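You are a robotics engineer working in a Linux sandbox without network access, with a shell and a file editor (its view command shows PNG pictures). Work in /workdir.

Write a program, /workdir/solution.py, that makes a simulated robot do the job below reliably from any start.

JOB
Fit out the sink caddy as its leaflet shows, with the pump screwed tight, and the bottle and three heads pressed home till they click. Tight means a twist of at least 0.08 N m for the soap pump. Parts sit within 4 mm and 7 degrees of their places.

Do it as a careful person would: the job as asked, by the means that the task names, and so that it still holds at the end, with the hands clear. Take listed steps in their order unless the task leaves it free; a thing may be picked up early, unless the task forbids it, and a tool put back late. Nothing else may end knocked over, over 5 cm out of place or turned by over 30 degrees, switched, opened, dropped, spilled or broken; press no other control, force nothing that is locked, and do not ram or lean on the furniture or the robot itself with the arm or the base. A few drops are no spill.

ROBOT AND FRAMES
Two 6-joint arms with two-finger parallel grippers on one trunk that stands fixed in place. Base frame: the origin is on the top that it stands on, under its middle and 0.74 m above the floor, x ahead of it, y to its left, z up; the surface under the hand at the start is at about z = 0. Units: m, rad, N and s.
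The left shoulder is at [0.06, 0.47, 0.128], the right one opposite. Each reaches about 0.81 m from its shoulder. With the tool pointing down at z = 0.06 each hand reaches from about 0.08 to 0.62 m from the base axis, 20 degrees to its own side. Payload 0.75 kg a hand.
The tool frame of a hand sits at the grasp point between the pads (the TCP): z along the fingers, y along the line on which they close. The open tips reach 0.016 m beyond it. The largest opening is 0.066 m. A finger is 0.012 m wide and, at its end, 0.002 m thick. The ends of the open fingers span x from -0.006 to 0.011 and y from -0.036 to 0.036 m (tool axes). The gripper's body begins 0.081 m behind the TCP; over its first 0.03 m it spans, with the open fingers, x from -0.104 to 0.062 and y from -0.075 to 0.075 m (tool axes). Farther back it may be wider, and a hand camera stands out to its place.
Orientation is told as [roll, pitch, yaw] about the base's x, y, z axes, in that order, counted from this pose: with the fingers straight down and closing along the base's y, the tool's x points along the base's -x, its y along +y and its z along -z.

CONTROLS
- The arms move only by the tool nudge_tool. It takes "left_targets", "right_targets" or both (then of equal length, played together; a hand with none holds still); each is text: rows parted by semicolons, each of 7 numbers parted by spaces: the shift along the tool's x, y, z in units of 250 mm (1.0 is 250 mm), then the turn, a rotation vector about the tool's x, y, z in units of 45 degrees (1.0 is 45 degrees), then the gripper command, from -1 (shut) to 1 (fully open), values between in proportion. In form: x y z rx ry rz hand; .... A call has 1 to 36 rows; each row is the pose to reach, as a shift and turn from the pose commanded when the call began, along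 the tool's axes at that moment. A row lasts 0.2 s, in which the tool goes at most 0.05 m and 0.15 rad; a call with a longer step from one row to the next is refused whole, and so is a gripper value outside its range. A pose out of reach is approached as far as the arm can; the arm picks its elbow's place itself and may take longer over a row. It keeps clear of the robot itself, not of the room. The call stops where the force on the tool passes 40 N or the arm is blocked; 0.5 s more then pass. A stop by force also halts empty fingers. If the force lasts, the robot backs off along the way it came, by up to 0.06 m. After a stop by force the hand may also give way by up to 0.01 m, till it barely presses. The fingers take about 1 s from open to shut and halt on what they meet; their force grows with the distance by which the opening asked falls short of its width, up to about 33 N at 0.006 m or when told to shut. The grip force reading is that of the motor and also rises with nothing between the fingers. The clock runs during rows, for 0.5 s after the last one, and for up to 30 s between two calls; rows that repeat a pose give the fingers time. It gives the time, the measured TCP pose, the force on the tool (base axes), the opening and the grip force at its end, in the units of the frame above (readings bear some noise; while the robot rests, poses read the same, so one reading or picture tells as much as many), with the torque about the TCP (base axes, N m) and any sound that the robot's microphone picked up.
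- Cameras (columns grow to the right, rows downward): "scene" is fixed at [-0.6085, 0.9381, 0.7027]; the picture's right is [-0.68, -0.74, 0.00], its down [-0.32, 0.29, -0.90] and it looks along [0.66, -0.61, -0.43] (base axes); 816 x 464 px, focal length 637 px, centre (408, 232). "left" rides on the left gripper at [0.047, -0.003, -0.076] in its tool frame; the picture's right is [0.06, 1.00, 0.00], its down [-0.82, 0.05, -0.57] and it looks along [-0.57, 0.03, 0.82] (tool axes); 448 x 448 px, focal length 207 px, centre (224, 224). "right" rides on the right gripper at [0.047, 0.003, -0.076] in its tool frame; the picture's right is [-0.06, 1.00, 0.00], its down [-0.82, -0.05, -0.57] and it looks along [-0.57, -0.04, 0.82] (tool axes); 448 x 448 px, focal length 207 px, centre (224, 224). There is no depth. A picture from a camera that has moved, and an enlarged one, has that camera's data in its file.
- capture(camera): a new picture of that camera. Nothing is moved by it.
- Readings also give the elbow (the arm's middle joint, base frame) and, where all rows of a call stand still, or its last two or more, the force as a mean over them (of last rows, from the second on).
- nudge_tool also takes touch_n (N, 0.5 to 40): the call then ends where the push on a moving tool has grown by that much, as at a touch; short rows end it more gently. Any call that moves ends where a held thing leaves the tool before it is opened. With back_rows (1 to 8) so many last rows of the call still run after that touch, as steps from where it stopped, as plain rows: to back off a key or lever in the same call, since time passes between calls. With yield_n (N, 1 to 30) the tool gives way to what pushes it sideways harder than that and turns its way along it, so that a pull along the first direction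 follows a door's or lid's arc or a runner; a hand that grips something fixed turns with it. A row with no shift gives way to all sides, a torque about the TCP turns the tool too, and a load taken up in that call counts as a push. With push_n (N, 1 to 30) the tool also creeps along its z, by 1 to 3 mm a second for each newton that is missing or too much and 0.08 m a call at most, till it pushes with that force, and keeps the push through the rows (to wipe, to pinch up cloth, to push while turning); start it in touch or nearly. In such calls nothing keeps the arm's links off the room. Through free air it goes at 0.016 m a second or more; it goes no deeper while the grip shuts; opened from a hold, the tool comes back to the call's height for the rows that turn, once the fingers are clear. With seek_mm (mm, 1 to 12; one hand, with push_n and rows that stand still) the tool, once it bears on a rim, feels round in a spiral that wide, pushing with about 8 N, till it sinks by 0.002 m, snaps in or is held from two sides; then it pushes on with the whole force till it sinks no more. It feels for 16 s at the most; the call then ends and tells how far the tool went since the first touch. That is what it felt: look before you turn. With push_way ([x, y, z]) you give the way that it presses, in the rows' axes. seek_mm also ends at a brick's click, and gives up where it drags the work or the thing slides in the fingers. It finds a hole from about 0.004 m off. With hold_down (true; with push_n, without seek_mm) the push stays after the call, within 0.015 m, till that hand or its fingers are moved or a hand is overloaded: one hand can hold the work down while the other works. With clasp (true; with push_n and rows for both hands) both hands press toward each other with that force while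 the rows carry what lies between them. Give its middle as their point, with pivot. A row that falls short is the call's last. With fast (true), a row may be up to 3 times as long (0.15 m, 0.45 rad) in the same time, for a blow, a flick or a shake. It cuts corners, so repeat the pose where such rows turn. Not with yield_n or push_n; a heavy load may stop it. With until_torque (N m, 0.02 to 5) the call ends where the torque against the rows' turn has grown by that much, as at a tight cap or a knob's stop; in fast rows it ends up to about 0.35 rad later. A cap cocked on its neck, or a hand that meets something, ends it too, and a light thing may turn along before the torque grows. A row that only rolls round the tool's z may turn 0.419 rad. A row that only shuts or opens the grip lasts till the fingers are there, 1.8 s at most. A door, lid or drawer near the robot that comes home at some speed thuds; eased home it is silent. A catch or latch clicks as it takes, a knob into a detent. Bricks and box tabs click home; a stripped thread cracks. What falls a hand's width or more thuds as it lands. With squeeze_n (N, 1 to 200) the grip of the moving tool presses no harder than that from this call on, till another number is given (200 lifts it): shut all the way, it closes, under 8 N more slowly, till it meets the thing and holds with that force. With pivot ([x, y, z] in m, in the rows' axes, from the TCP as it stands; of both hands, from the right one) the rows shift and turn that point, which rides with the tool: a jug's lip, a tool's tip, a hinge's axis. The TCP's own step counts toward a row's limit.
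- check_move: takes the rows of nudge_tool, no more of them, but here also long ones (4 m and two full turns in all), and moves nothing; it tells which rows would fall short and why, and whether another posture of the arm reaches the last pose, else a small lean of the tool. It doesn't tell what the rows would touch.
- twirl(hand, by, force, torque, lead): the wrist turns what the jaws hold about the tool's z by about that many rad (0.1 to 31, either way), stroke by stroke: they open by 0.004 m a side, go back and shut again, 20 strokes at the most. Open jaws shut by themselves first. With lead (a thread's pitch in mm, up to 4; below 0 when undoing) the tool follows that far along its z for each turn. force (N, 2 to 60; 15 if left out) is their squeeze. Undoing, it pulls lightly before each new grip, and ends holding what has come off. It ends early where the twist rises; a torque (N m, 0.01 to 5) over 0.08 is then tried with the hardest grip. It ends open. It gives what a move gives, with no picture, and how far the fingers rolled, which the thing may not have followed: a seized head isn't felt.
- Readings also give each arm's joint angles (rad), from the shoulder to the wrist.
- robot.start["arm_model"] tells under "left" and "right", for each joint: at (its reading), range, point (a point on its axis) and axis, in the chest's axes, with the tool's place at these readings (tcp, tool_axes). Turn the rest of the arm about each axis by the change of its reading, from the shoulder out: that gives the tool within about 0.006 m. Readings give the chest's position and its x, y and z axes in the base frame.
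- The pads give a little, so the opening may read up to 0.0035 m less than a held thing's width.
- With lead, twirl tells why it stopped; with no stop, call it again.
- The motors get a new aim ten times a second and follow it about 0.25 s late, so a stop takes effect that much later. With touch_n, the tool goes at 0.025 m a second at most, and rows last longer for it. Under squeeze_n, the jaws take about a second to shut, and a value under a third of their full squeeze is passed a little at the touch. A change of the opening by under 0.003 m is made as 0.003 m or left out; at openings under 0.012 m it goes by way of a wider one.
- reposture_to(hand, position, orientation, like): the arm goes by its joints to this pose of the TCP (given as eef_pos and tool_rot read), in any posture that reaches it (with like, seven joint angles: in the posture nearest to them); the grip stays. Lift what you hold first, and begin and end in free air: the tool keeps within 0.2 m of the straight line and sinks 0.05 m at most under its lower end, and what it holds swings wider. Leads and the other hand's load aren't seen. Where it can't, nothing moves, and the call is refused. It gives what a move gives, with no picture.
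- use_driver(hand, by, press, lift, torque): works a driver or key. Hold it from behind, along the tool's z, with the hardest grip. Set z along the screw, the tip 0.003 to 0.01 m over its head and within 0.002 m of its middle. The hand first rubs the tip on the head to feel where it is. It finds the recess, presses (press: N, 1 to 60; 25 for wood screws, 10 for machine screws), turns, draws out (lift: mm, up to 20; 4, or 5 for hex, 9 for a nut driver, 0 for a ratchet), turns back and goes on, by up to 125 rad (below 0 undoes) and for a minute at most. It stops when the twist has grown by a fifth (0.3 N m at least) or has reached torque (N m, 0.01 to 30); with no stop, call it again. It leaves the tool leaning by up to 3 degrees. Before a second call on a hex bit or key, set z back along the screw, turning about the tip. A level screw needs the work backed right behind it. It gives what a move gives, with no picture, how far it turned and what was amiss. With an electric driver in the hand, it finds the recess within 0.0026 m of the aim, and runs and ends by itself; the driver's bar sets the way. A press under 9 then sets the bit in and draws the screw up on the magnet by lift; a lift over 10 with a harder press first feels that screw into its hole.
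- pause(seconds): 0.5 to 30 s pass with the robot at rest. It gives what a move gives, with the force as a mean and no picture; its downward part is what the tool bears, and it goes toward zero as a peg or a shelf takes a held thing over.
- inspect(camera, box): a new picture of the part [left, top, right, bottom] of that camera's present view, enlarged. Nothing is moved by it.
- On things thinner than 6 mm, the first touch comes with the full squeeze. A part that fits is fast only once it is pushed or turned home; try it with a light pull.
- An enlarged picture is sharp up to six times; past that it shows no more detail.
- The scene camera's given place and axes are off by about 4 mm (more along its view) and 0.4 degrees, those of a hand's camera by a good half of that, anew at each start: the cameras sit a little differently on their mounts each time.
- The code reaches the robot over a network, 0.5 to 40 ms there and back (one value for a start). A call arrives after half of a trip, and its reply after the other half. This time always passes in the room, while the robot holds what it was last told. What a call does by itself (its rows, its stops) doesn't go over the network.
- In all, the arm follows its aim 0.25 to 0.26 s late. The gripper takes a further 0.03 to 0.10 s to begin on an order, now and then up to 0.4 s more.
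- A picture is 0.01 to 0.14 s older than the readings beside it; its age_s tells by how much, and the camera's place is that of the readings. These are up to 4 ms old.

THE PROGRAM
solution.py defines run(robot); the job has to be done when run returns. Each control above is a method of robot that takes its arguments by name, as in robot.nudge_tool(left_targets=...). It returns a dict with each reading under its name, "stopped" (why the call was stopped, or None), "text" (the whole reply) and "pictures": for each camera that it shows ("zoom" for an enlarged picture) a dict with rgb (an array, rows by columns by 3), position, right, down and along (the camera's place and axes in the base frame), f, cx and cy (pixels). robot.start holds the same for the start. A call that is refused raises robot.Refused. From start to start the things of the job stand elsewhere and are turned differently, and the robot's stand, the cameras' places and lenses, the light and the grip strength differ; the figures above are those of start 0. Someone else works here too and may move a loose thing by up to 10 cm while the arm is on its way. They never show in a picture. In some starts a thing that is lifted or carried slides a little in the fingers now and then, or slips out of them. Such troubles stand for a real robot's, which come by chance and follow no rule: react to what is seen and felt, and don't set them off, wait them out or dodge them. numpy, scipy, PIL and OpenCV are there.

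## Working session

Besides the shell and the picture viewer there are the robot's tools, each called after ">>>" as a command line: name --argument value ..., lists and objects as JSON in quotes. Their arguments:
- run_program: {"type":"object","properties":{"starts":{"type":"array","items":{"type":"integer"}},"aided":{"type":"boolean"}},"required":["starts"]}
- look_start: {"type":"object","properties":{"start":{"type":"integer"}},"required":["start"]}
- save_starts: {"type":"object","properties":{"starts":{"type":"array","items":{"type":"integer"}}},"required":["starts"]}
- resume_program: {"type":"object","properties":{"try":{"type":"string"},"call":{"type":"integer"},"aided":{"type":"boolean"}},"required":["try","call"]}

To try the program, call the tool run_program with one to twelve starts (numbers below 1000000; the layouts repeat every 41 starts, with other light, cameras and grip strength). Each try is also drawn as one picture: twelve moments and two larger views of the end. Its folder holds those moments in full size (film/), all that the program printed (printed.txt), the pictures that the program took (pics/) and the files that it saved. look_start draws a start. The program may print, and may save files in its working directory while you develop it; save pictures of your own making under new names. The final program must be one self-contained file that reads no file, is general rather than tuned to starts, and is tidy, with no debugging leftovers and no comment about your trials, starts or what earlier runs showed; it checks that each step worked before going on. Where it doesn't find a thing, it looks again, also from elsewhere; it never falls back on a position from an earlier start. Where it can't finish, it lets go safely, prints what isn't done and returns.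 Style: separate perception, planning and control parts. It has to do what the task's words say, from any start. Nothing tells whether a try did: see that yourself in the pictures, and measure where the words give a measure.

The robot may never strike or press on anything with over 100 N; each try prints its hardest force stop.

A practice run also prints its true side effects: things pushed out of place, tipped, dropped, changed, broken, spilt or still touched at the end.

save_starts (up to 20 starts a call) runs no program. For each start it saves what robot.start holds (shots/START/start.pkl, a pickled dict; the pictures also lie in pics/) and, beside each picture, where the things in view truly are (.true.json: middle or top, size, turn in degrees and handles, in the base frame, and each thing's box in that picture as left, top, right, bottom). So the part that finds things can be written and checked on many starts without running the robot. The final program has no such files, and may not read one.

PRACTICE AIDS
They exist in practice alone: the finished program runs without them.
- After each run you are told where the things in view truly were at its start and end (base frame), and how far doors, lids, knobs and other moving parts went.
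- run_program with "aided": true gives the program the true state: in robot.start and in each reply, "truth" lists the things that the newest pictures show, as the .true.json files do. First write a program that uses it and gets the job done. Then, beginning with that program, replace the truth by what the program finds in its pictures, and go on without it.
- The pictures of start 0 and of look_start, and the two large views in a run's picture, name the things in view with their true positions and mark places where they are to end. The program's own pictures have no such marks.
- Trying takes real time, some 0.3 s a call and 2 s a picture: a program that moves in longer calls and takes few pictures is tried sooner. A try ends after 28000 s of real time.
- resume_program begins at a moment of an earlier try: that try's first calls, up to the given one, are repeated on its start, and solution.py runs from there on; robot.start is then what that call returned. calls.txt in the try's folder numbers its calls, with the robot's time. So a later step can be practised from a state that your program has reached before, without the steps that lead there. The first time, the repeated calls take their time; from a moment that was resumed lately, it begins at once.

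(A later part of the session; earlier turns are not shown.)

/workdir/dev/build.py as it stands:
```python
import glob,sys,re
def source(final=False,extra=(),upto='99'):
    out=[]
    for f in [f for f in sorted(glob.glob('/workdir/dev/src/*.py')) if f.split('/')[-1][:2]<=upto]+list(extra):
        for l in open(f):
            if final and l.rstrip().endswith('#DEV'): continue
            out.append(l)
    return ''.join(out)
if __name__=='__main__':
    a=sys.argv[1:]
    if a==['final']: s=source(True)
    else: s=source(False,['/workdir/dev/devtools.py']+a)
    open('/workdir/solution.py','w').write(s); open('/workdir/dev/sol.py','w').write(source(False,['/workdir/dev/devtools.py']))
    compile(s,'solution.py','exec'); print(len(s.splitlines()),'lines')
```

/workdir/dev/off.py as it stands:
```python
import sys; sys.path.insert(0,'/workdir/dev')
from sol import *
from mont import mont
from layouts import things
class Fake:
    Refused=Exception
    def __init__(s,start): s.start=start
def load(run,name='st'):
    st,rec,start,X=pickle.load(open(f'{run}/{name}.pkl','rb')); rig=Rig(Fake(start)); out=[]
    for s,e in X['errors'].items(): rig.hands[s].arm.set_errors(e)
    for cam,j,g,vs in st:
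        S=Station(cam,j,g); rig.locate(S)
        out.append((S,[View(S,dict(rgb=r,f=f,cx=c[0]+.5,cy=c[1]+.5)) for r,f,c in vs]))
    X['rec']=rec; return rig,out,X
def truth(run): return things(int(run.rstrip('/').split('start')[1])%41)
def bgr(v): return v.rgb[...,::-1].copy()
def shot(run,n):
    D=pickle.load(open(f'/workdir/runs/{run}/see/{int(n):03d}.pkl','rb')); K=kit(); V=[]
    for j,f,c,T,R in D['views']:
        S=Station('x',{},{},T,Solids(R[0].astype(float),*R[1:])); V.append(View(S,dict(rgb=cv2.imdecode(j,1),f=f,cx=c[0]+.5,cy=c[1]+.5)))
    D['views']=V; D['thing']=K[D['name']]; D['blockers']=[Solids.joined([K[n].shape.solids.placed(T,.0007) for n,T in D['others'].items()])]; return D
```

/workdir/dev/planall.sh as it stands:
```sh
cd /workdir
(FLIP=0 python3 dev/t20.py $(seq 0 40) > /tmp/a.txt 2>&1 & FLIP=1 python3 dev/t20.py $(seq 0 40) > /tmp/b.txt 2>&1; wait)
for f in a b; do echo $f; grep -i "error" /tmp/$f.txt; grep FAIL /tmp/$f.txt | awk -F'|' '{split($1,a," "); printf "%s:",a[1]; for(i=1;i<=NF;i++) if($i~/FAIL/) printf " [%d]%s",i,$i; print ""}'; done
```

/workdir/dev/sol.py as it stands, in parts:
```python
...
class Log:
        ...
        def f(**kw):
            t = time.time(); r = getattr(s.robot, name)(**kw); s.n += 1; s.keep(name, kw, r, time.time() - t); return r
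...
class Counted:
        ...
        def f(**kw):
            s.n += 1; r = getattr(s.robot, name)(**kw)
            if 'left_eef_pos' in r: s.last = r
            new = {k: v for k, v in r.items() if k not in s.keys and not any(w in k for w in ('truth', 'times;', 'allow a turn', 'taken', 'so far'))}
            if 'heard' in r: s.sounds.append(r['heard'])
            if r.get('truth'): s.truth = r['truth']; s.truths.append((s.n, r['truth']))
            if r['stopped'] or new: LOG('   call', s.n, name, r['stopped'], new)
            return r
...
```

View /workdir/runs/101_start615/film.png

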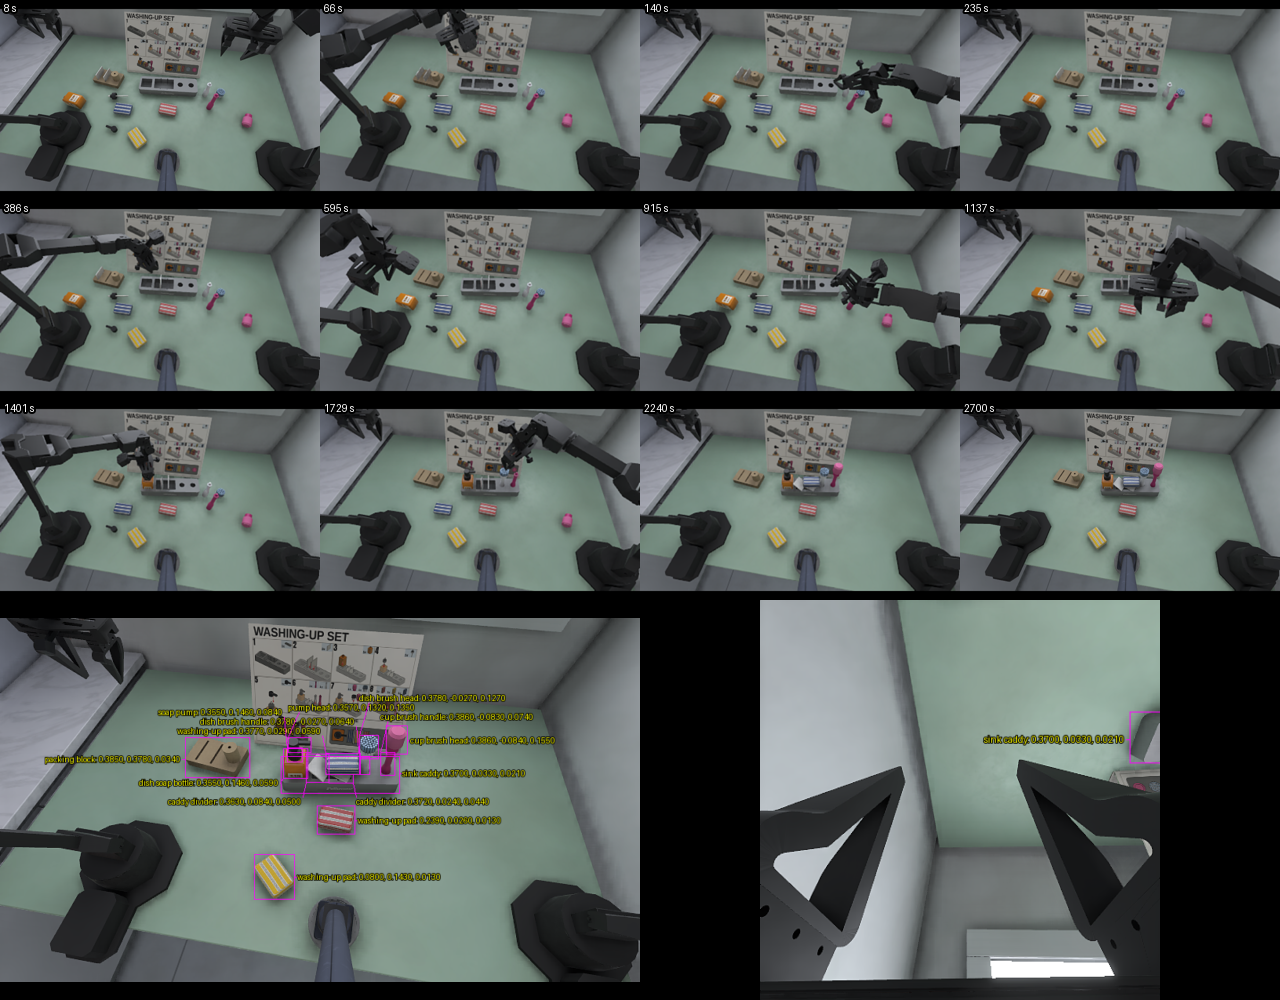

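```bash
cd /workdir && sed -n 260,517p dev/src/85_skills.py
```

```text
        space = Space(watcher.arm, self.terrain, (centres.reshape(-1, 3), np.tile(radii, len(centres)) + 0.025))
        blockers = Solids.joined([POLE.solids, arm_solids(hand.arm, hand.q, hand.gap), *self.blockers()])
        beside, face = (hand.tool @ hand.arm.mount)[:3, 3], part.kind.flat * seat[:3, 0]
        self.go(watcher, best_view(space, watcher.q, points, blockers, beside, face))

    def site_views(self, hand, part, T):
        """Both hand cameras' views of the caddy and of the part, which is about at T. If the caddy
        has shifted, the model follows it."""
        caddy = self.world.caddy
        site = np.vstack([apply(place, part.shape.points) for place in (T, self.world.seat_of(part))])
        targets = np.vstack([site + 12 * MM, site - 12 * MM]), apply(caddy.pose, CADDY.points * 1.1)
        stations = [self.rig.station(h.side) for h in (hand, self.rig.other(hand))]
        views = [self.rig.close_up(station, points) for station in stations for points in targets]
        guess = refit(CADDY, caddy.pose, views[1::2], self.blockers(caddy), 9 * MM, {stations[1]: OTHER_ARM})
        self.check(guess, caddy.name)
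        self.world.put(caddy, guess.pose)
        return views

    def fit_site(self, views, part, guess, reach):
        """Fits the part's guess, its parent and the caddy at once, as the first camera's arm reckons them."""
        parent, caddy = part.parent, self.world.caddy
        level = certainty((reach, reach, 0.7 * MM), (0.15 * DEG, 0.15 * DEG, 7 * reach))
        guesses = {caddy: Guess(CADDY, caddy.pose, level)}
        if parent is not caddy:
            guesses[parent] = Guess(parent.shape, parent.pose, certainty((reach / 2, reach / 2, 1 * MM), 2 * DEG))
        guesses[part] = guess
        fit(list(guesses.values()), views, narrowing(reach), self.blockers(*guesses), {views[-1].station: OTHER_ARM})
        for thing, fitted in guesses.items():
            self.check(fitted, thing.name)
        self.world.put(caddy, levelled(guesses[caddy].pose))
        if parent is not caddy:
            self.world.put(parent, guesses[parent].pose)

    def over_seat(self, hand, place):
        """The posture that holds the load a little above its entry, aside from whatever stands close."""
        steps = [spin(2, heading * DEG)[:3, 0] * aside * MM for aside in (0, 4, 8, 12) for heading in range(0, 360, 45)]
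        tools = [self.tool_for(hand, shift(*step) @ raised(place, hand.load.part.entry + 15 * MM)) for step in steps]
        q, room = hand.arm.solve(np.array(tools))
        free = sum(self.space(hand).allows(q, margin) & (room > -0.02) for margin in (4 * MM, 7 * MM))
        return q[np.argmax(free)]

    def offer(self, hand, stance):
        """Brings the held part to just over its seat; returns its pose when seated."""
        load, part = hand.load, hand.load.part
        variant = inverse(self.world.seat_of(part)) @ stance.place
        self.go(hand, self.over_seat(hand, stance.place))
        self.look_at_load(hand)
        self.watch(hand, part, [stance.tool, hand.arm.backed(stance.tool, HOVER, stance.upward)])
        views = self.site_views(hand, part, hand.tool @ load.pose)
        poses = [load.pose] + [slipped(*slip) @ inverse(load.hold.tool) for slip in SLIPS]
        guess = self.load_guess(hand, self.find_load(hand, views, hand.tool @ poses).pose, 1.5 * MM, 3 * DEG)
        self.fit_site(views, part, guess, 4 * MM)
        load.update(inverse(hand.tool) @ guess.pose)
        return self.world.seat_of(part) @ variant

    def height_over(self, hand, place):
        return (hand.tool @ hand.load.pose)[2, 3] - place[2, 3]

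    def astray(self, hand, place):
        """How far to the side of its place the mouth of the held part is."""
        lip = hand.load.part.kind.lip
        return (lip(hand.tool @ hand.load.pose) - lip(place)) * [1, 1, 0]

    def bear_on(self, hand, place, lead, forces):
        """Bears on the mouth of the held part, aimed at the place from lead below where it is. The
        aim gives way where the caddy guides the part; elsewhere it is steered back to the middle."""
        load, part = hand.load, hand.load.part
        height, aside = self.height_over(hand, place), self.astray(hand, place)
        if part.guided:
            load.trim = aside / 2 * (height < part.entry - 4 * MM)
        else:
            load.trim = np.clip(load.trim - aside / 2, -3 * MM, 3 * MM)
        there = shift(*load.trim) @ raised(place, height - lead)
        clicks = self.rig.clicks
        self.rig.bear(hand, self.tool_for(hand, there), part.kind.lip(there), forces)
        load.clicked |= self.rig.clicks > clicks and self.height_over(hand, place) < 4 * MM
        LOG("   bear", round(-forces[-1][2], 1), (part.kind.lip(hand.tool @ load.pose) - part.kind.lip(place)) * 1e3, hand.force, hand.gap)  #DEV

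    def back_out(self, hand, place):
        part = hand.load.part
        self.rig.slide(hand, self.tool_for(hand, raised(place, part.entry + 15 * MM)), speed=0.04)
        part.rider_of = None
        raise Stuck(f"the {part.name} does not go in")

    def enter(self, hand, place, rim):
        """Dabs the held part at its opening, whose rim it meets at this height, till it is in."""
        self.rig.ease(hand, self.tool_for(hand, raised(place, rim + 8 * MM)))
        for aim in (place @ shift(*dab) for dab in DABS):
            for height, rounds in ((4 * MM, 5), (0, 1), (-3 * MM, 1)):
                self.rig.ease(hand, self.tool_for(hand, raised(aim, rim + height)), rounds)
                LOG("   at", round(height * 1e3, 1), ((hand.tool @ hand.load.pose)[:3, 3] - place[:3, 3]) * 1e3, hand.force)  #DEV
            for progress in (-np.inf, 0.7 * MM, 1.5 * MM):
                if progress < rim - self.height_over(hand, place) < 2.5 * MM:
                    self.bear_on(hand, aim, 1.5 * MM, circling(2.5, 2))
            if self.height_over(hand, place) < rim - 2.5 * MM:
                return
        self.back_out(hand, place)

    def sink(self, hand, place):
        """Lets the held part down with a light, circling push till it stops, or strays as it does
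        when it turns in the fingers; returns its height."""
        part, height, force, stalls = hand.load.part, self.height_over(hand, place), 2.0, 0
        while stalls < (3 if height > (7 if part.fastening else 2) * MM else 1) and height > -4 * MM and force < 13:
            sliding = force == 2 and 20 * MM < height < part.entry - 5 * MM
            lead = np.clip(height - 18 * MM, 2 * MM, 7 * MM) if sliding else 1.5 * MM
            self.bear_on(hand, place, lead, circling(force, 1 if sliding else 2))
            sunk, height = height - self.height_over(hand, place), self.height_over(hand, place)
            if part.guided and length(self.astray(hand, place)) > 5 * MM:
                break
            if sunk > 0.8 * MM:
                force, stalls = max(force - sunk / (2 * MM), 2.0), 0
            else:
                force, stalls = force + 1.5, stalls + (hand.force[2] > 3)
        return height

    def press(self, hand, place):
        """Pushes on the held part, harder and harder, till it clicks."""
        load, force = hand.load, 10
        with suppress(Trouble):
            while not load.clicked and force < 50 and hand.force[2] < 35 and self.height_over(hand, place) > -4 * MM:
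                self.bear_on(hand, place, 0, np.array([-force * UP] * 4))
                force += 4
        load.part.fast |= load.clicked

    def push_home(self, hand, place):
        """Takes the held part, which has entered, to its seat."""
        part = hand.load.part
        part.rider_of = part.parent
        if self.sink(hand, place) > 11 * MM and not part.fast:
            self.back_out(hand, place)
        if part.fastening == "click":
            self.press(hand, place)

    def release(self, hand, stance, place):
        """Takes the push off the held part, which is about at the place, and lets go of it there."""
        part = hand.load.part
        if part.kind.soft:
            self.rig.ease(hand, self.tool_for(hand, raised(place, 0.5 * MM)), 4, 0.8 * MM)
        else:
            self.bear_on(hand, place, 0, np.array([-0.5 * UP] * 3))
        SNAP(self, hand, "down")  #DEV
        self.let_go(hand, stance, part.parent, self.tool_for(hand, raised(place, self.height_over(hand, place))))

    def let_settle(self, hand, stance, place):
        """Centres the held part and slackens the grip, so that its thread meets the mate under its own weight."""
        self.rig.ease(hand, self.tool_for(hand, raised(place, self.height_over(hand, place))), 3, 1 * MM)
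        LOG("   settle", ((hand.tool @ hand.load.pose)[:3, 3] - place[:3, 3]) * 1e3, hand.force)  #DEV
        part, tool = hand.load.part, hand.tool
        for gap in hand.gap + np.array([-3, 0.2]) * MM:
            self.rig.grip(hand, gap)
        self.let_go(hand, stance, part.parent, tool)

    def insert(self, hand, stance):
        """Puts the held part into its seat."""
        part = hand.load.part
        place = self.offer(hand, stance)
        for rim in part.rims:
            self.enter(hand, place, rim)
            part.rider_of = part.parent if part.fastening else None
        if part.fastening == "screw":
            self.let_settle(hand, stance, place)
        else:
            self.push_home(hand, place)
            self.release(hand, stance, place)

    def reseat(self, part, stance):
        """Lifts a part that stands in its parent a little, which frees it if it is jammed and lets
        a latch take again, and pushes it home. Returns the hand."""
        place, latched = self.world.nearest_seat(part, stance.place), self.rig.latched
        hand = self.take(part, stance)
        if part.fast:
            place = hand.tool @ hand.load.pose
        part.rider_of, height = part.parent, self.height_over(hand, place)
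        for lifted_to in np.clip(part.entry - 5 * MM, height, height + np.array([4, 8]) * MM):
            self.rig.ease(hand, self.tool_for(hand, raised(place, lifted_to)), 2, 1 * MM)
        hand.load.clicked = self.rig.latched > latched
        LOG("   lifted", round(self.height_over(hand, place) * 1e3, 1), hand.force)  #DEV
        self.push_home(hand, place)
        self.release(hand, stance, place)
        return hand

    def swivel(self, part, stance):
        """Turns a part on its seat toward the way that it should face. Returns the hand."""
        hand = self.take(part, stance)
        part.rider_of, now = part.parent, hand.tool @ hand.load.pose
        angle = np.clip(heading_of(inverse(now) @ self.world.seat_of(part)), -25 * DEG, 25 * DEG)
        for share in (0.2, 0.4, 0.6, 0.8, 1, 1):
            self.rig.ease(hand, self.tool_for(hand, now @ spin(2, share * angle)), 2)
        self.release(hand, stance, now @ spin(2, angle))
        return hand

    def push(self, part, stance):
        """Presses on a part with the fingertips. Returns the hand."""
        hand = self.approach(part, stance)
        place, part.pose = part.pose, None
        hand.load = Load(part, stance.hold, inverse(stance.hold.tool), hand.gap)
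        self.remap()
        self.press(hand, place)
        hand.load, part.pose = None, place
        self.draw_back(hand, hand.tool, HOVER, stance.upward)
        self.rig.grip(hand, OPEN)
        self.remap()
        return hand

    def turn(self, hand, axis, angle):
        """Turns the hand about the upright axis, bearing down lightly. Returns the twist that it meets."""
        T = upright(hand.tool, axis)
        self.rig.bear(hand, T, T[:3, 3], np.tile(-6 * UP, (int(angle / 0.13) + 3, 1)), hand.arm.sign * angle)
        LOG("   turn", round(angle, 2), hand.tool[:3, 3] * 1e3, hand.force, round(hand.torque[2], 2))  #DEV
        return hand.torque[2]

    def stroke(self, hand, part, axis, end):
        """Turns the gripped part till the wrist's roll is at the end, the part is tight or the
        fingers slip off it, then takes the twist off. Returns the angle."""
        start, sign = hand.q[5], hand.arm.sign
        twist = [self.turn(hand, axis, angle) for angle in (0, 0, 0.15)][-1]
        while not part.fast and sign * (end - hand.q[5]) > 0.3 and length(hand.tool[:2, 3] - axis[:2]) < 4 * MM:
            before, twist = twist, self.turn(hand, axis, 0.3)
            part.fast = (before + twist) / 2 > TIGHT
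        if twist > TIGHT:
            self.turn(hand, axis, 0)
        return sign * (hand.q[5] - start)

    def screw(self, part, stance, route):
        """Turns the part down its thread, stroke by stroke, in a grip that slips before the thread
        can strip. Returns the hand."""
        hand = self.approach(part, stance)
        axis, turned = (part.pose @ stance.hold.tool)[:3, 3], 0.0
        start, end = route.roll_span(hand.side, hand.q)[::int(hand.arm.sign)]
        while not part.fast and turned < 1.5 * THREAD:
            self.rig.grip(hand, stance.hold.gap)
            self.rig.follow(hand, densely([hand.q, np.r_[hand.q[:5], start]], 0.02))
            height = stance.tool[2, 3] - PITCH * min(turned, THREAD) / (2 * np.pi)
            self.rig.ease(hand, upright(raised(hand.tool, height - hand.tool[2, 3]), axis), 3, 1 * MM)
            self.rig.grip(hand, 0, 18 if turned < THREAD + 1 else 26)
            turned += max(self.stroke(hand, part, axis, end), 0.5)
        self.withdraw(hand, stance, upright(hand.tool, axis))
        return hand

    def verify(self, hand, part):
        """Finds out how a part stands in or on its parent."""
        views = self.site_views(hand, part, part.pose)
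        guess = self.world.find_over_seat(part, views, self.blockers(part))
        guess = Guess(part.shape, guess.pose, certainty(2 * MM, 3 * DEG))
        self.fit_site(views, part, guess, 4 * MM)
        self.world.put(part, guess.pose)
        self.remap()
        LOG("   misfit", np.array(self.world.misfit(part)) / [MM, MM, DEG])  #DEV

    def examine(self, part):
        """Takes both hands to where they see a part that stands in its parent, and verifies it."""
        near, far = sorted(self.hands, key=lambda hand: length(hand.arm.shoulder - part.pose[:3, 3]))
        for hand in self.hands:
            self.go(hand, PARKED)
        self.watch(far, part, [far.tool])
        with suppress(Trouble):
            self.watch(near, part, [near.tool])
        self.verify(near, part)
```

```bash
cd /workdir && grep -v "every row is in reach\|confirm\|candidate" runs/101_start615/log.txt | cut -c1-160 | grep "CHECKPOINT\|caddy\|misfit\|heard\|TROUBLE\|shove\|  seat\|pick " | head -120; cat dev/see.py
```

```text
CHECKPOINT bottle 628 t 954.3 cpu 16
   pick left lean 36 up 0.0 cost 1.11 [215.02 404.15  29.23]
TROUBLE 631 the arm cannot go all the way to the part 
CHECKPOINT bottle 631 t 971.5 cpu 21
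   pick left lean 36 up 0.0 cost 1.11 [215.53 405.35  29.25]
TROUBLE 637 the arm cannot go all the way to the part 
CHECKPOINT bottle 637 t 984.0 cpu 26
   shove left lean 22 up 1.0 cost -1.67 [164.4  366.86  22.89]
   shove [ 0.81 -1.81  0.3 ] [ 0.7 -0.9  1.1]
   shoved [ 0.3  -1.03  1.46] [ 1.6 -1.4 -0.2]
TROUBLE 644 the bottle lies too close to the robot 
CHECKPOINT bottle 706 t 1062.9 cpu 33
   pick left lean 48 up 0.0 cost 0.2 [252.14 453.79  28.81]
TROUBLE 708 the bottle lies otherwise than it seemed from afar 
CHECKPOINT bottle 772 t 1140.3 cpu 40
   pick left lean 48 up 0.0 cost 0.2 [254.42 484.25  28.82]
CHECKPOINT picked 785 t 1161.4 cpu 45
   seat left lean 42 up 0.0 cost 0.49 [353.42 141.59  73.23]
  [8] caddy sup 0.75 seen 1093 moved [ 0.6  0.5 -0. ] mm [-0.   0.   0.1] deg
  [9] caddy sup 0.75 seen 1783 moved [ 0.2  0.  -0.3] mm [-0.   0.1 -0. ] deg
   call 808 nudge_tool None {'heard': 'snap'}
  [12] caddy sup 0.79 seen 1652 moved [-0.9 -0.2 -0. ] mm [ 0.   0.  -0.2] deg
  [13] caddy sup 0.80 seen 2431 moved [ 0.3  0.1 -0.4] mm [-0.1  0.  -0.2] deg
   misfit [-0.22  0.33  0.3 ]
CHECKPOINT released 818 t 1213.5 cpu 46
CHECKPOINT pump 818 t 1213.5 cpu 46
   pick left lean 48 up 0.0 cost 0.29 [273.85 313.34  23.02]
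CHECKPOINT picked 832 t 1241.0 cpu 52
   seat left lean 42 up 0.0 cost 1.17 [351.   144.52 110.49]
  [19] caddy sup 0.88 seen 1414 moved [ 0.5 -0.7  0. ] mm [-0.   0.   0.3] deg
  [20] caddy sup 0.89 seen 1717 moved [-0.1  0.2  0.1] mm [-0.1  0.1  0. ] deg
  [23] caddy sup 0.86 seen 2048 moved [-0.3 -0.   0. ] mm [ 0.  0. -0.] deg
  [24] caddy sup 0.87 seen 2331 moved [-0.   0.1  0.2] mm [ 0.  0. -0.] deg
   misfit [5.63 0.2  0.24]
CHECKPOINT released 871 t 1283.8 cpu 53
   call 953 nudge_tool None {'heard': 'pop'}
   call 957 nudge_tool None {'heard': 'snap'}
  [29] caddy sup 0.92 seen 1004 moved [-0.3  0.3  0. ] mm [-0.   0.  -0.1] deg
  [30] caddy sup 0.95 seen 1648 moved [0.  0.1 0.2] mm [-0.1 -0.  -0. ] deg
   misfit [-1.31  0.42  1.16]
CHECKPOINT pump head 965 t 1424.5 cpu 54
   pick left lean 0 up 0.0 cost 0.2 [105.42 255.56  20.01]
CHECKPOINT picked 977 t 1443.4 cpu 60
   seat left lean 1 up 0.0 cost 0.05 [356.63 141.96 141.74]
  [37] caddy sup 0.94 seen 590 moved [ 0.4 -0.3  0. ] mm [0. 0. 0.] deg
  [38] caddy sup 0.95 seen 769 moved [ 0. -0.  0.] mm [-0.1  0.1  0. ] deg
   call 1000 nudge_tool None {'heard': 'snap'}
  [42] caddy sup 0.94 seen 1348 moved [0.1 0.  0. ] mm [0. 0. 0.] deg
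  [43] caddy sup 0.94 seen 1683 moved [-0.   0.1  0.2] mm [0.  0.1 0. ] deg
   misfit [0.56 0.36 1.16]
CHECKPOINT released 1012 t 1490.7 cpu 63
CHECKPOINT dish handle 1012 t 1490.7 cpu 63
   pick right lean 0 up 0.0 cost 0.02 [ 356.97 -157.56   73.01]
CHECKPOINT picked 1028 t 1515.0 cpu 67
   seat right lean 0 up 0.0 cost 0.08 [377.13 -31.83  83.  ]
  [50] caddy sup 0.93 seen 1459 moved [-0.4 -0.5  0. ] mm [-0.  0. -0.] deg
  [51] caddy sup 0.95 seen 2400 moved [-0.  -0.   0.3] mm [ 0.   0.1 -0. ] deg
  [54] caddy sup 0.89 seen 1631 moved [-0.  -0.1  0. ] mm [-0.   0.   0.1] deg
  [55] caddy sup 0.92 seen 2428 moved [-0.  -0.   0.2] mm [0. 0. 0.] deg
   misfit [0.58 0.27 0.16]
CHECKPOINT released 1065 t 1575.2 cpu 68
CHECKPOINT cup handle 1065 t 1575.2 cpu 68
   pick right lean 0 up 0.0 cost 0.0 [ 283.93 -178.07   84.01]
CHECKPOINT picked 1078 t 1595.8 cpu 72
   seat right lean 0 up 0.0 cost 0.04 [383.5 -88.1  94. ]
  [61] caddy sup 0.97 seen 1028 moved [0.5 0.2 0. ] mm [-0.   0.  -0.2] deg
  [62] caddy sup 0.98 seen 1538 moved [-0.1  0.1  0.4] mm [0.  0.1 0.1] deg
  [65] caddy sup 0.97 seen 1021 moved [-0.2 -0.1  0. ] mm [0. 0. 0.] deg
  [66] caddy sup 0.97 seen 1383 moved [-0.1  0.1  0.1] mm [-0.   0.1  0. ] deg
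   misfit [0.17 0.16 0.29]
CHECKPOINT released 1116 t 1655.4 cpu 73
CHECKPOINT dish head 1116 t 1655.4 cpu 73
   pick right lean 15 up 0.0 cost 0.02 [ 362.3  -230.62   29.79]
CHECKPOINT picked 1131 t 1678.5 cpu 76
   seat right lean 15 up 0.0 cost 0.09 [375.62 -33.59 135.38]
  [72] caddy sup 0.84 seen 1497 moved [0.2 0.3 0. ] mm [ 0.  0. -0.] deg
  [73] caddy sup 0.86 seen 2007 moved [-0.  -0.1  0.1] mm [0.  0.1 0. ] deg
   call 1155 nudge_tool None {'heard': 'snap'}
  [77] caddy sup 0.89 seen 1693 moved [ 0.1 -0.1 -0. ] mm [ 0.  -0.  -0.1] deg
  [78] caddy sup 0.88 seen 2155 moved [ 0.  -0.  -0.2] mm [ 0.1 -0.2  0. ] deg
   misfit [-0.21  0.39  0.3 ]
CHECKPOINT released 1167 t 1720.8 cpu 78
CHECKPOINT cup head 1167 t 1720.8 cpu 78
   pick right lean 0 up 0.0 cost 0.4 [ 252.11 -355.45   28.03]
CHECKPOINT picked 1180 t 1744.0 cpu 83
   pick right lean 48 up 0.0 cost 0.21 [ 278.62 -408.93   22.01]
CHECKPOINT picked 1207 t 1779.4 cpu 86
   seat right lean 42 up 0.0 cost 0.44 [382.58 -89.   165.41]
  [90] caddy sup 0.84 seen 1104 moved [0.5 0.3 0. ] mm [ 0.   0.  -0.1] deg
  [91] caddy sup 0.84 seen 1307 moved [ 0.  -0.1  0.5] mm [0.  0.1 0. ] deg
   call 1233 nudge_tool None {'heard': 'snap'}
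  [95] caddy sup 0.77 seen 1673 moved [-0.4  0.6  0. ] mm [0.  0.  0.1] deg
  [96] caddy sup 0.80 seen 1928 moved [-0.  -0.1  0.4] mm [0.2 0.  0.1] deg
   misfit [-0.11  0.69  0.47]
CHECKPOINT released 1245 t 1828.7 cpu 87
CHECKPOINT blue pad 1245 t 1828.7 cpu 87
   pick left lean 36 up 0.0 cost 0.33 [209.56 209.88  20.49]
CHECKPOINT picked 1265 t 1858.9 cpu 91
   pick left lean 0 up 0.0 cost 0.0 [131.75 279.24  78.01]
CHECKPOINT picked 1292 t 1891.6 cpu 93
   seat left lean 0 up 0.0 cost 0.04 [362.6   86.67  88.  ]
  [108] caddy sup 0.73 seen 1745 moved [-0.5 -0.7  0. ] mm [ 0.   0.  -0.1] deg
  [109] caddy sup 0.74 seen 2431 moved [-0.1 -0.1 -0.4] mm [ 0.   0.1 -0. ] deg
   call 1315 nudge_tool None {'heard': 'pop'}
  [112] caddy sup 0.68 seen 1735 moved [-0.   0.2  0. ] mm [0.  0.  0.1] deg
  [113] caddy sup 0.69 seen 2190 moved [-0.   0.   0.2] mm [-0. -0. -0.] deg
TROUBLE 1353 the blue pad is not where it was expected 
CHECKPOINT blue pad 1486 t 2158.1 cpu 120
TROUBLE 1486 the blue pad can be neither taken nor pushed 
CHECKPOINT blue pad 1548 t 2239.9 cpu 126
TROUBLE 1548 the blue pad can be neither taken nor pushed 
CHECKPOINT blue pad 1612 t 2303.5 cpu 132
TROUBLE 1612 the blue pad can be neither taken nor pushed 
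CHECKPOINT blue pad 1674 t 2365.5 cpu 138
   shove left lean 40 up 1.0 cost 1.37 [311.08  -2.3   87.46]
   shove [-0.52  0.4   2.49] [0.6 0.  1.5]
   shoved [-0.37  0.38 -0.85] [ 1.8 -3.8 -0.7]
TROUBLE 1680 no way was found to bring the blue pad to its place 
CHECKPOINT blue pad 1815 t 2546.8 cpu 160
TROUBLE 1815 the blue pad can be neither taken nor pushed 
from off import *
# usage: see.py RUN 12 13c ... [-f first pose] ; writes dev/m.png
a=sys.argv[1:]; run=glob.glob('/workdir/runs/%03d_start*%s'%(int(a[0].split('_')[0]),a[0].split('_')[1] if '_' in a[0] else ''))
run=[r for r in run if '_' not in a[0] or r.endswith('start'+a[0].split('_')[1])][0].split('/')[-1]; ims=[]; first='-f' in a
for x in a[1:]:
    if x[0]=='-': continue
    n=int(x.rstrip('abcd')); k='abcd'.index(x[-1]) if x[-1] in 'abcd' else 0
    if os.path.exists(f'/workdir/runs/{run}/see/{n:03d}.jpg'): ims.append(cv2.imread(f'/workdir/runs/{run}/see/{n:03d}.jpg')); continue
    D=shot(run,n); im=overlay(D['views'][k],[(D['thing'].shape.scaled(D['scale']) if np.abs(D.get('scale',np.ones(3))-1).max()>.01 else D['thing'].shape,D['first' if first else 'pose'])],2,D['blockers']); cv2.putText(im,x,(5,30),0,1,(0,0,255),2); ims.append(im)
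mont(ims,'/workdir/dev/m.png',min(len(ims),3 if len(ims)>4 else 2),size=450 if len(ims)>4 else 560)
```

```bash
cd /workdir && head -12 runs/101_start615/log.txt | cut -c1-150; grep "confirm.*divider" runs/101_start615/log.txt | head -4; cd dev && python3 see.py 101 8a 8b 108a 108b; cd ..; python3 - <<'EOF'
import cv2,glob,numpy as np
ims=[]
for r in ('096','101'):
    F=sorted(glob.glob('/workdir/runs/%s_start615/film/*.png'%r)); print([f.split('/')[-1] for f in F])
a=cv2.imread(sorted(glob.glob('/workdir/runs/096_start615/film/*.png'))[11]); print(a.shape)
F=sorted(glob.glob('/workdir/runs/101_start615/film/*.png'))
crop=lambda f:cv2.resize(cv2.imread(f)[130:260,220:540],None,fx=2,fy=2,interpolation=cv2.INTER_CUBIC)
G=sorted(glob.glob('/workdir/runs/096_start615/film/*.png'))
cv2.imwrite('/tmp/c.png',np.vstack([np.hstack([crop(G[6]),crop(F[3])]),np.hstack([crop(G[11]),crop(F[6])])]))
EOF
```

```text
calibration [14, 13] [ 3.9  3.3  3.3  1.8  2.3  2.6  1.4  2.4  3.6  3.8  3.3  1.7  2.6  4.1  3.  25.3  1.1  1.   4.9  4.7  4.   4.7 18.7  1.6  1.3  1.
calibration [14, 14] [ 2.8  1.9  2.3  1.2  2.   2.3  1.2  2.1  2.6  3.3  3.   1.   2.2  3.7  1.6  3.   1.4  1.2  0.9  4.2  4.1  3.2  3.4 13.2  1.5  1.
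   confirm caddy 0.92 7.69 0.88
      candidate leaflet [[558.92  81.32 132.5 ]] -89 0.9 0.84 1.75
   seek leaflet [558.92  81.32 132.5 ]
      candidate block [[388.58 373.44  33.99]] -99 0.96 0.83 2.56
      candidate block [[388.64 373.64  33.99]] 81 0.95 0.72 2.47
      candidate block [[388.64 373.64  33.99]] 81 0.95 0.72 2.47
   seek block [388.58 373.44  33.99]
      candidate bottle [[219.42 431.56  26.8 ]] -179 0.85 0.98 2.32
      candidate bottle [[219.42 431.56  26.8 ]] -180 0.85 0.98 2.32
      candidate bottle [[216.08 411.03  48.  ]] -9 0.59 0.45 2.23
['00_0s.png', '01_27s.png', '02_55s.png', '03_101s.png', '04_132s.png', '05_170s.png', '06_219s.png', '07_274s.png', '08_360s.png', '09_508s.png', '10_640s.png', '11_782s.png']
['00_8s.png', '01_66s.png', '02_140s.png', '03_235s.png', '04_386s.png', '05_595s.png', '06_915s.png', '07_1137s.png', '08_1401s.png', '09_1729s.png', '10_2240s.png', '11_2700s.png']
(400, 640, 3)
```

View /workdir/dev/m.png

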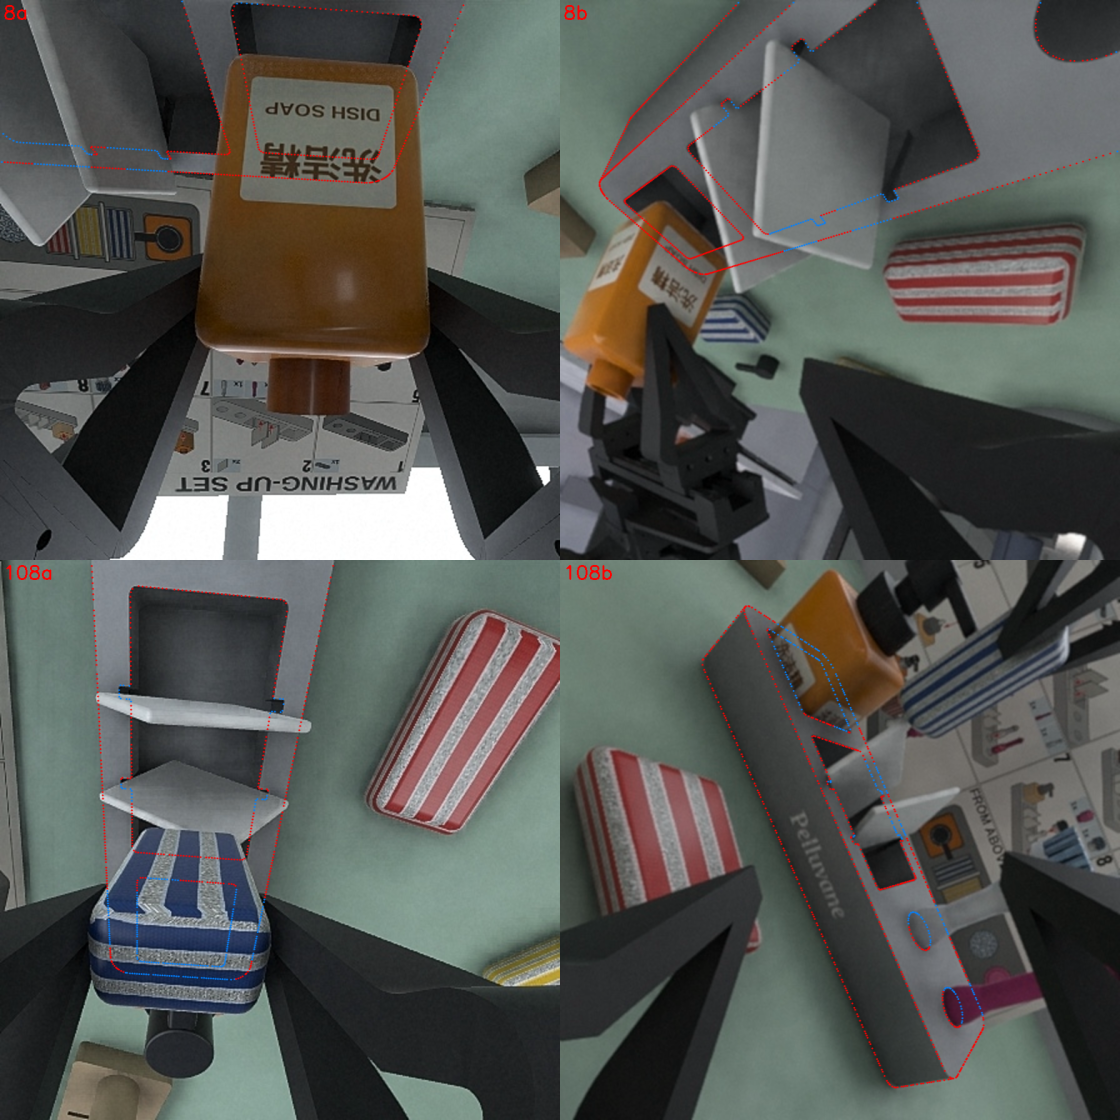

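View /tmp/c.png

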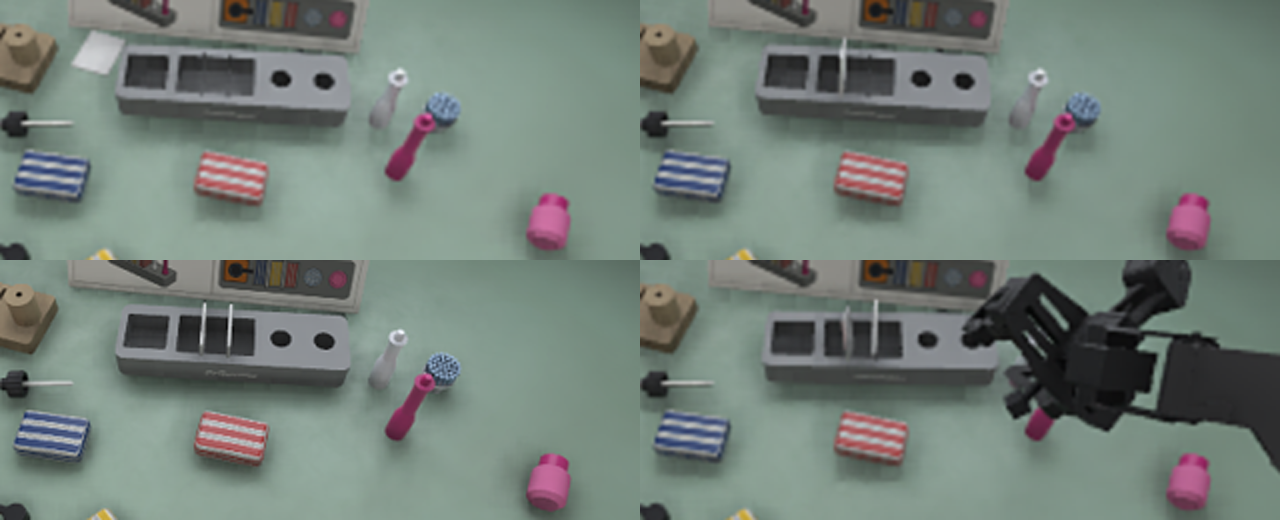

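```bash
cd /workdir && python3 dev/build.py final && python3 dev/lint.py; diff dev/final_ctx16.py solution.py; cp solution.py dev/final_ctx17.py; (nohup bash dev/planall.sh >/tmp/plan_new.out 2>&1 &)
```

```text
3247 lines
long: []
attrs never read set()
667a668,675
>     def guard_room(self, q, gap):
>         """About how far the hand stays from the zone round the arm's foot that the robot won't enter."""
>         balls = np.array([(x * MM, side * y, z * MM, radius * MM) for side in (1, -1) for x, y, z, radius in (
>             (5, gap / 2, 10, 10), (0, gap / 2, -39, 38), (8, 41 * MM, -96, 44), (-90, 0, -118, 10))])
>         offsets = apply(self.told_tool(q), balls[:, :3]) - self.shoulder - [8 * MM, 0, -79 * MM]
>         offsets[..., 2] = np.maximum(offsets[..., 2], 0)
>         return np.min(length(offsets) - balls[:, 3], -1) - 0.1
> 
1709a1718
>         free &= self.arm.guard_room(q, self.gap) > 3 * min(margin, 8 * MM) - 12 * MM
3039c3048,3049
<         self.shunned, self.step, self.moved, self.unheard = Counter(), (), set(), 0
---
>         self.shunned, self.step, self.moved = Counter(), (), set()
>         self.unheard = self.refusals = 0
3084c3094,3095
<         """Picks the part up for its way to the seat. Where it has none, it is pushed onto open table."""
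---
>         """Picks the part up for its way to the seat. Where it has none, or the arm has twice refused
>         to go to it, it is pushed onto open table."""
3086a3098,3100
>             if self.refusals >= 2 and part.rider_of is None:
>                 self.refusals = 0
>                 raise Trouble(f"the {part.name} lies too close to the robot")
3184c3198
<         self.shunned, lost_track, carried = Counter(), False, None
---
>         self.shunned, self.refusals, lost_track, carried = Counter(), 0, False, None
3202a3217
>                 self.refusals += isinstance(trouble, OutOfReach)
```

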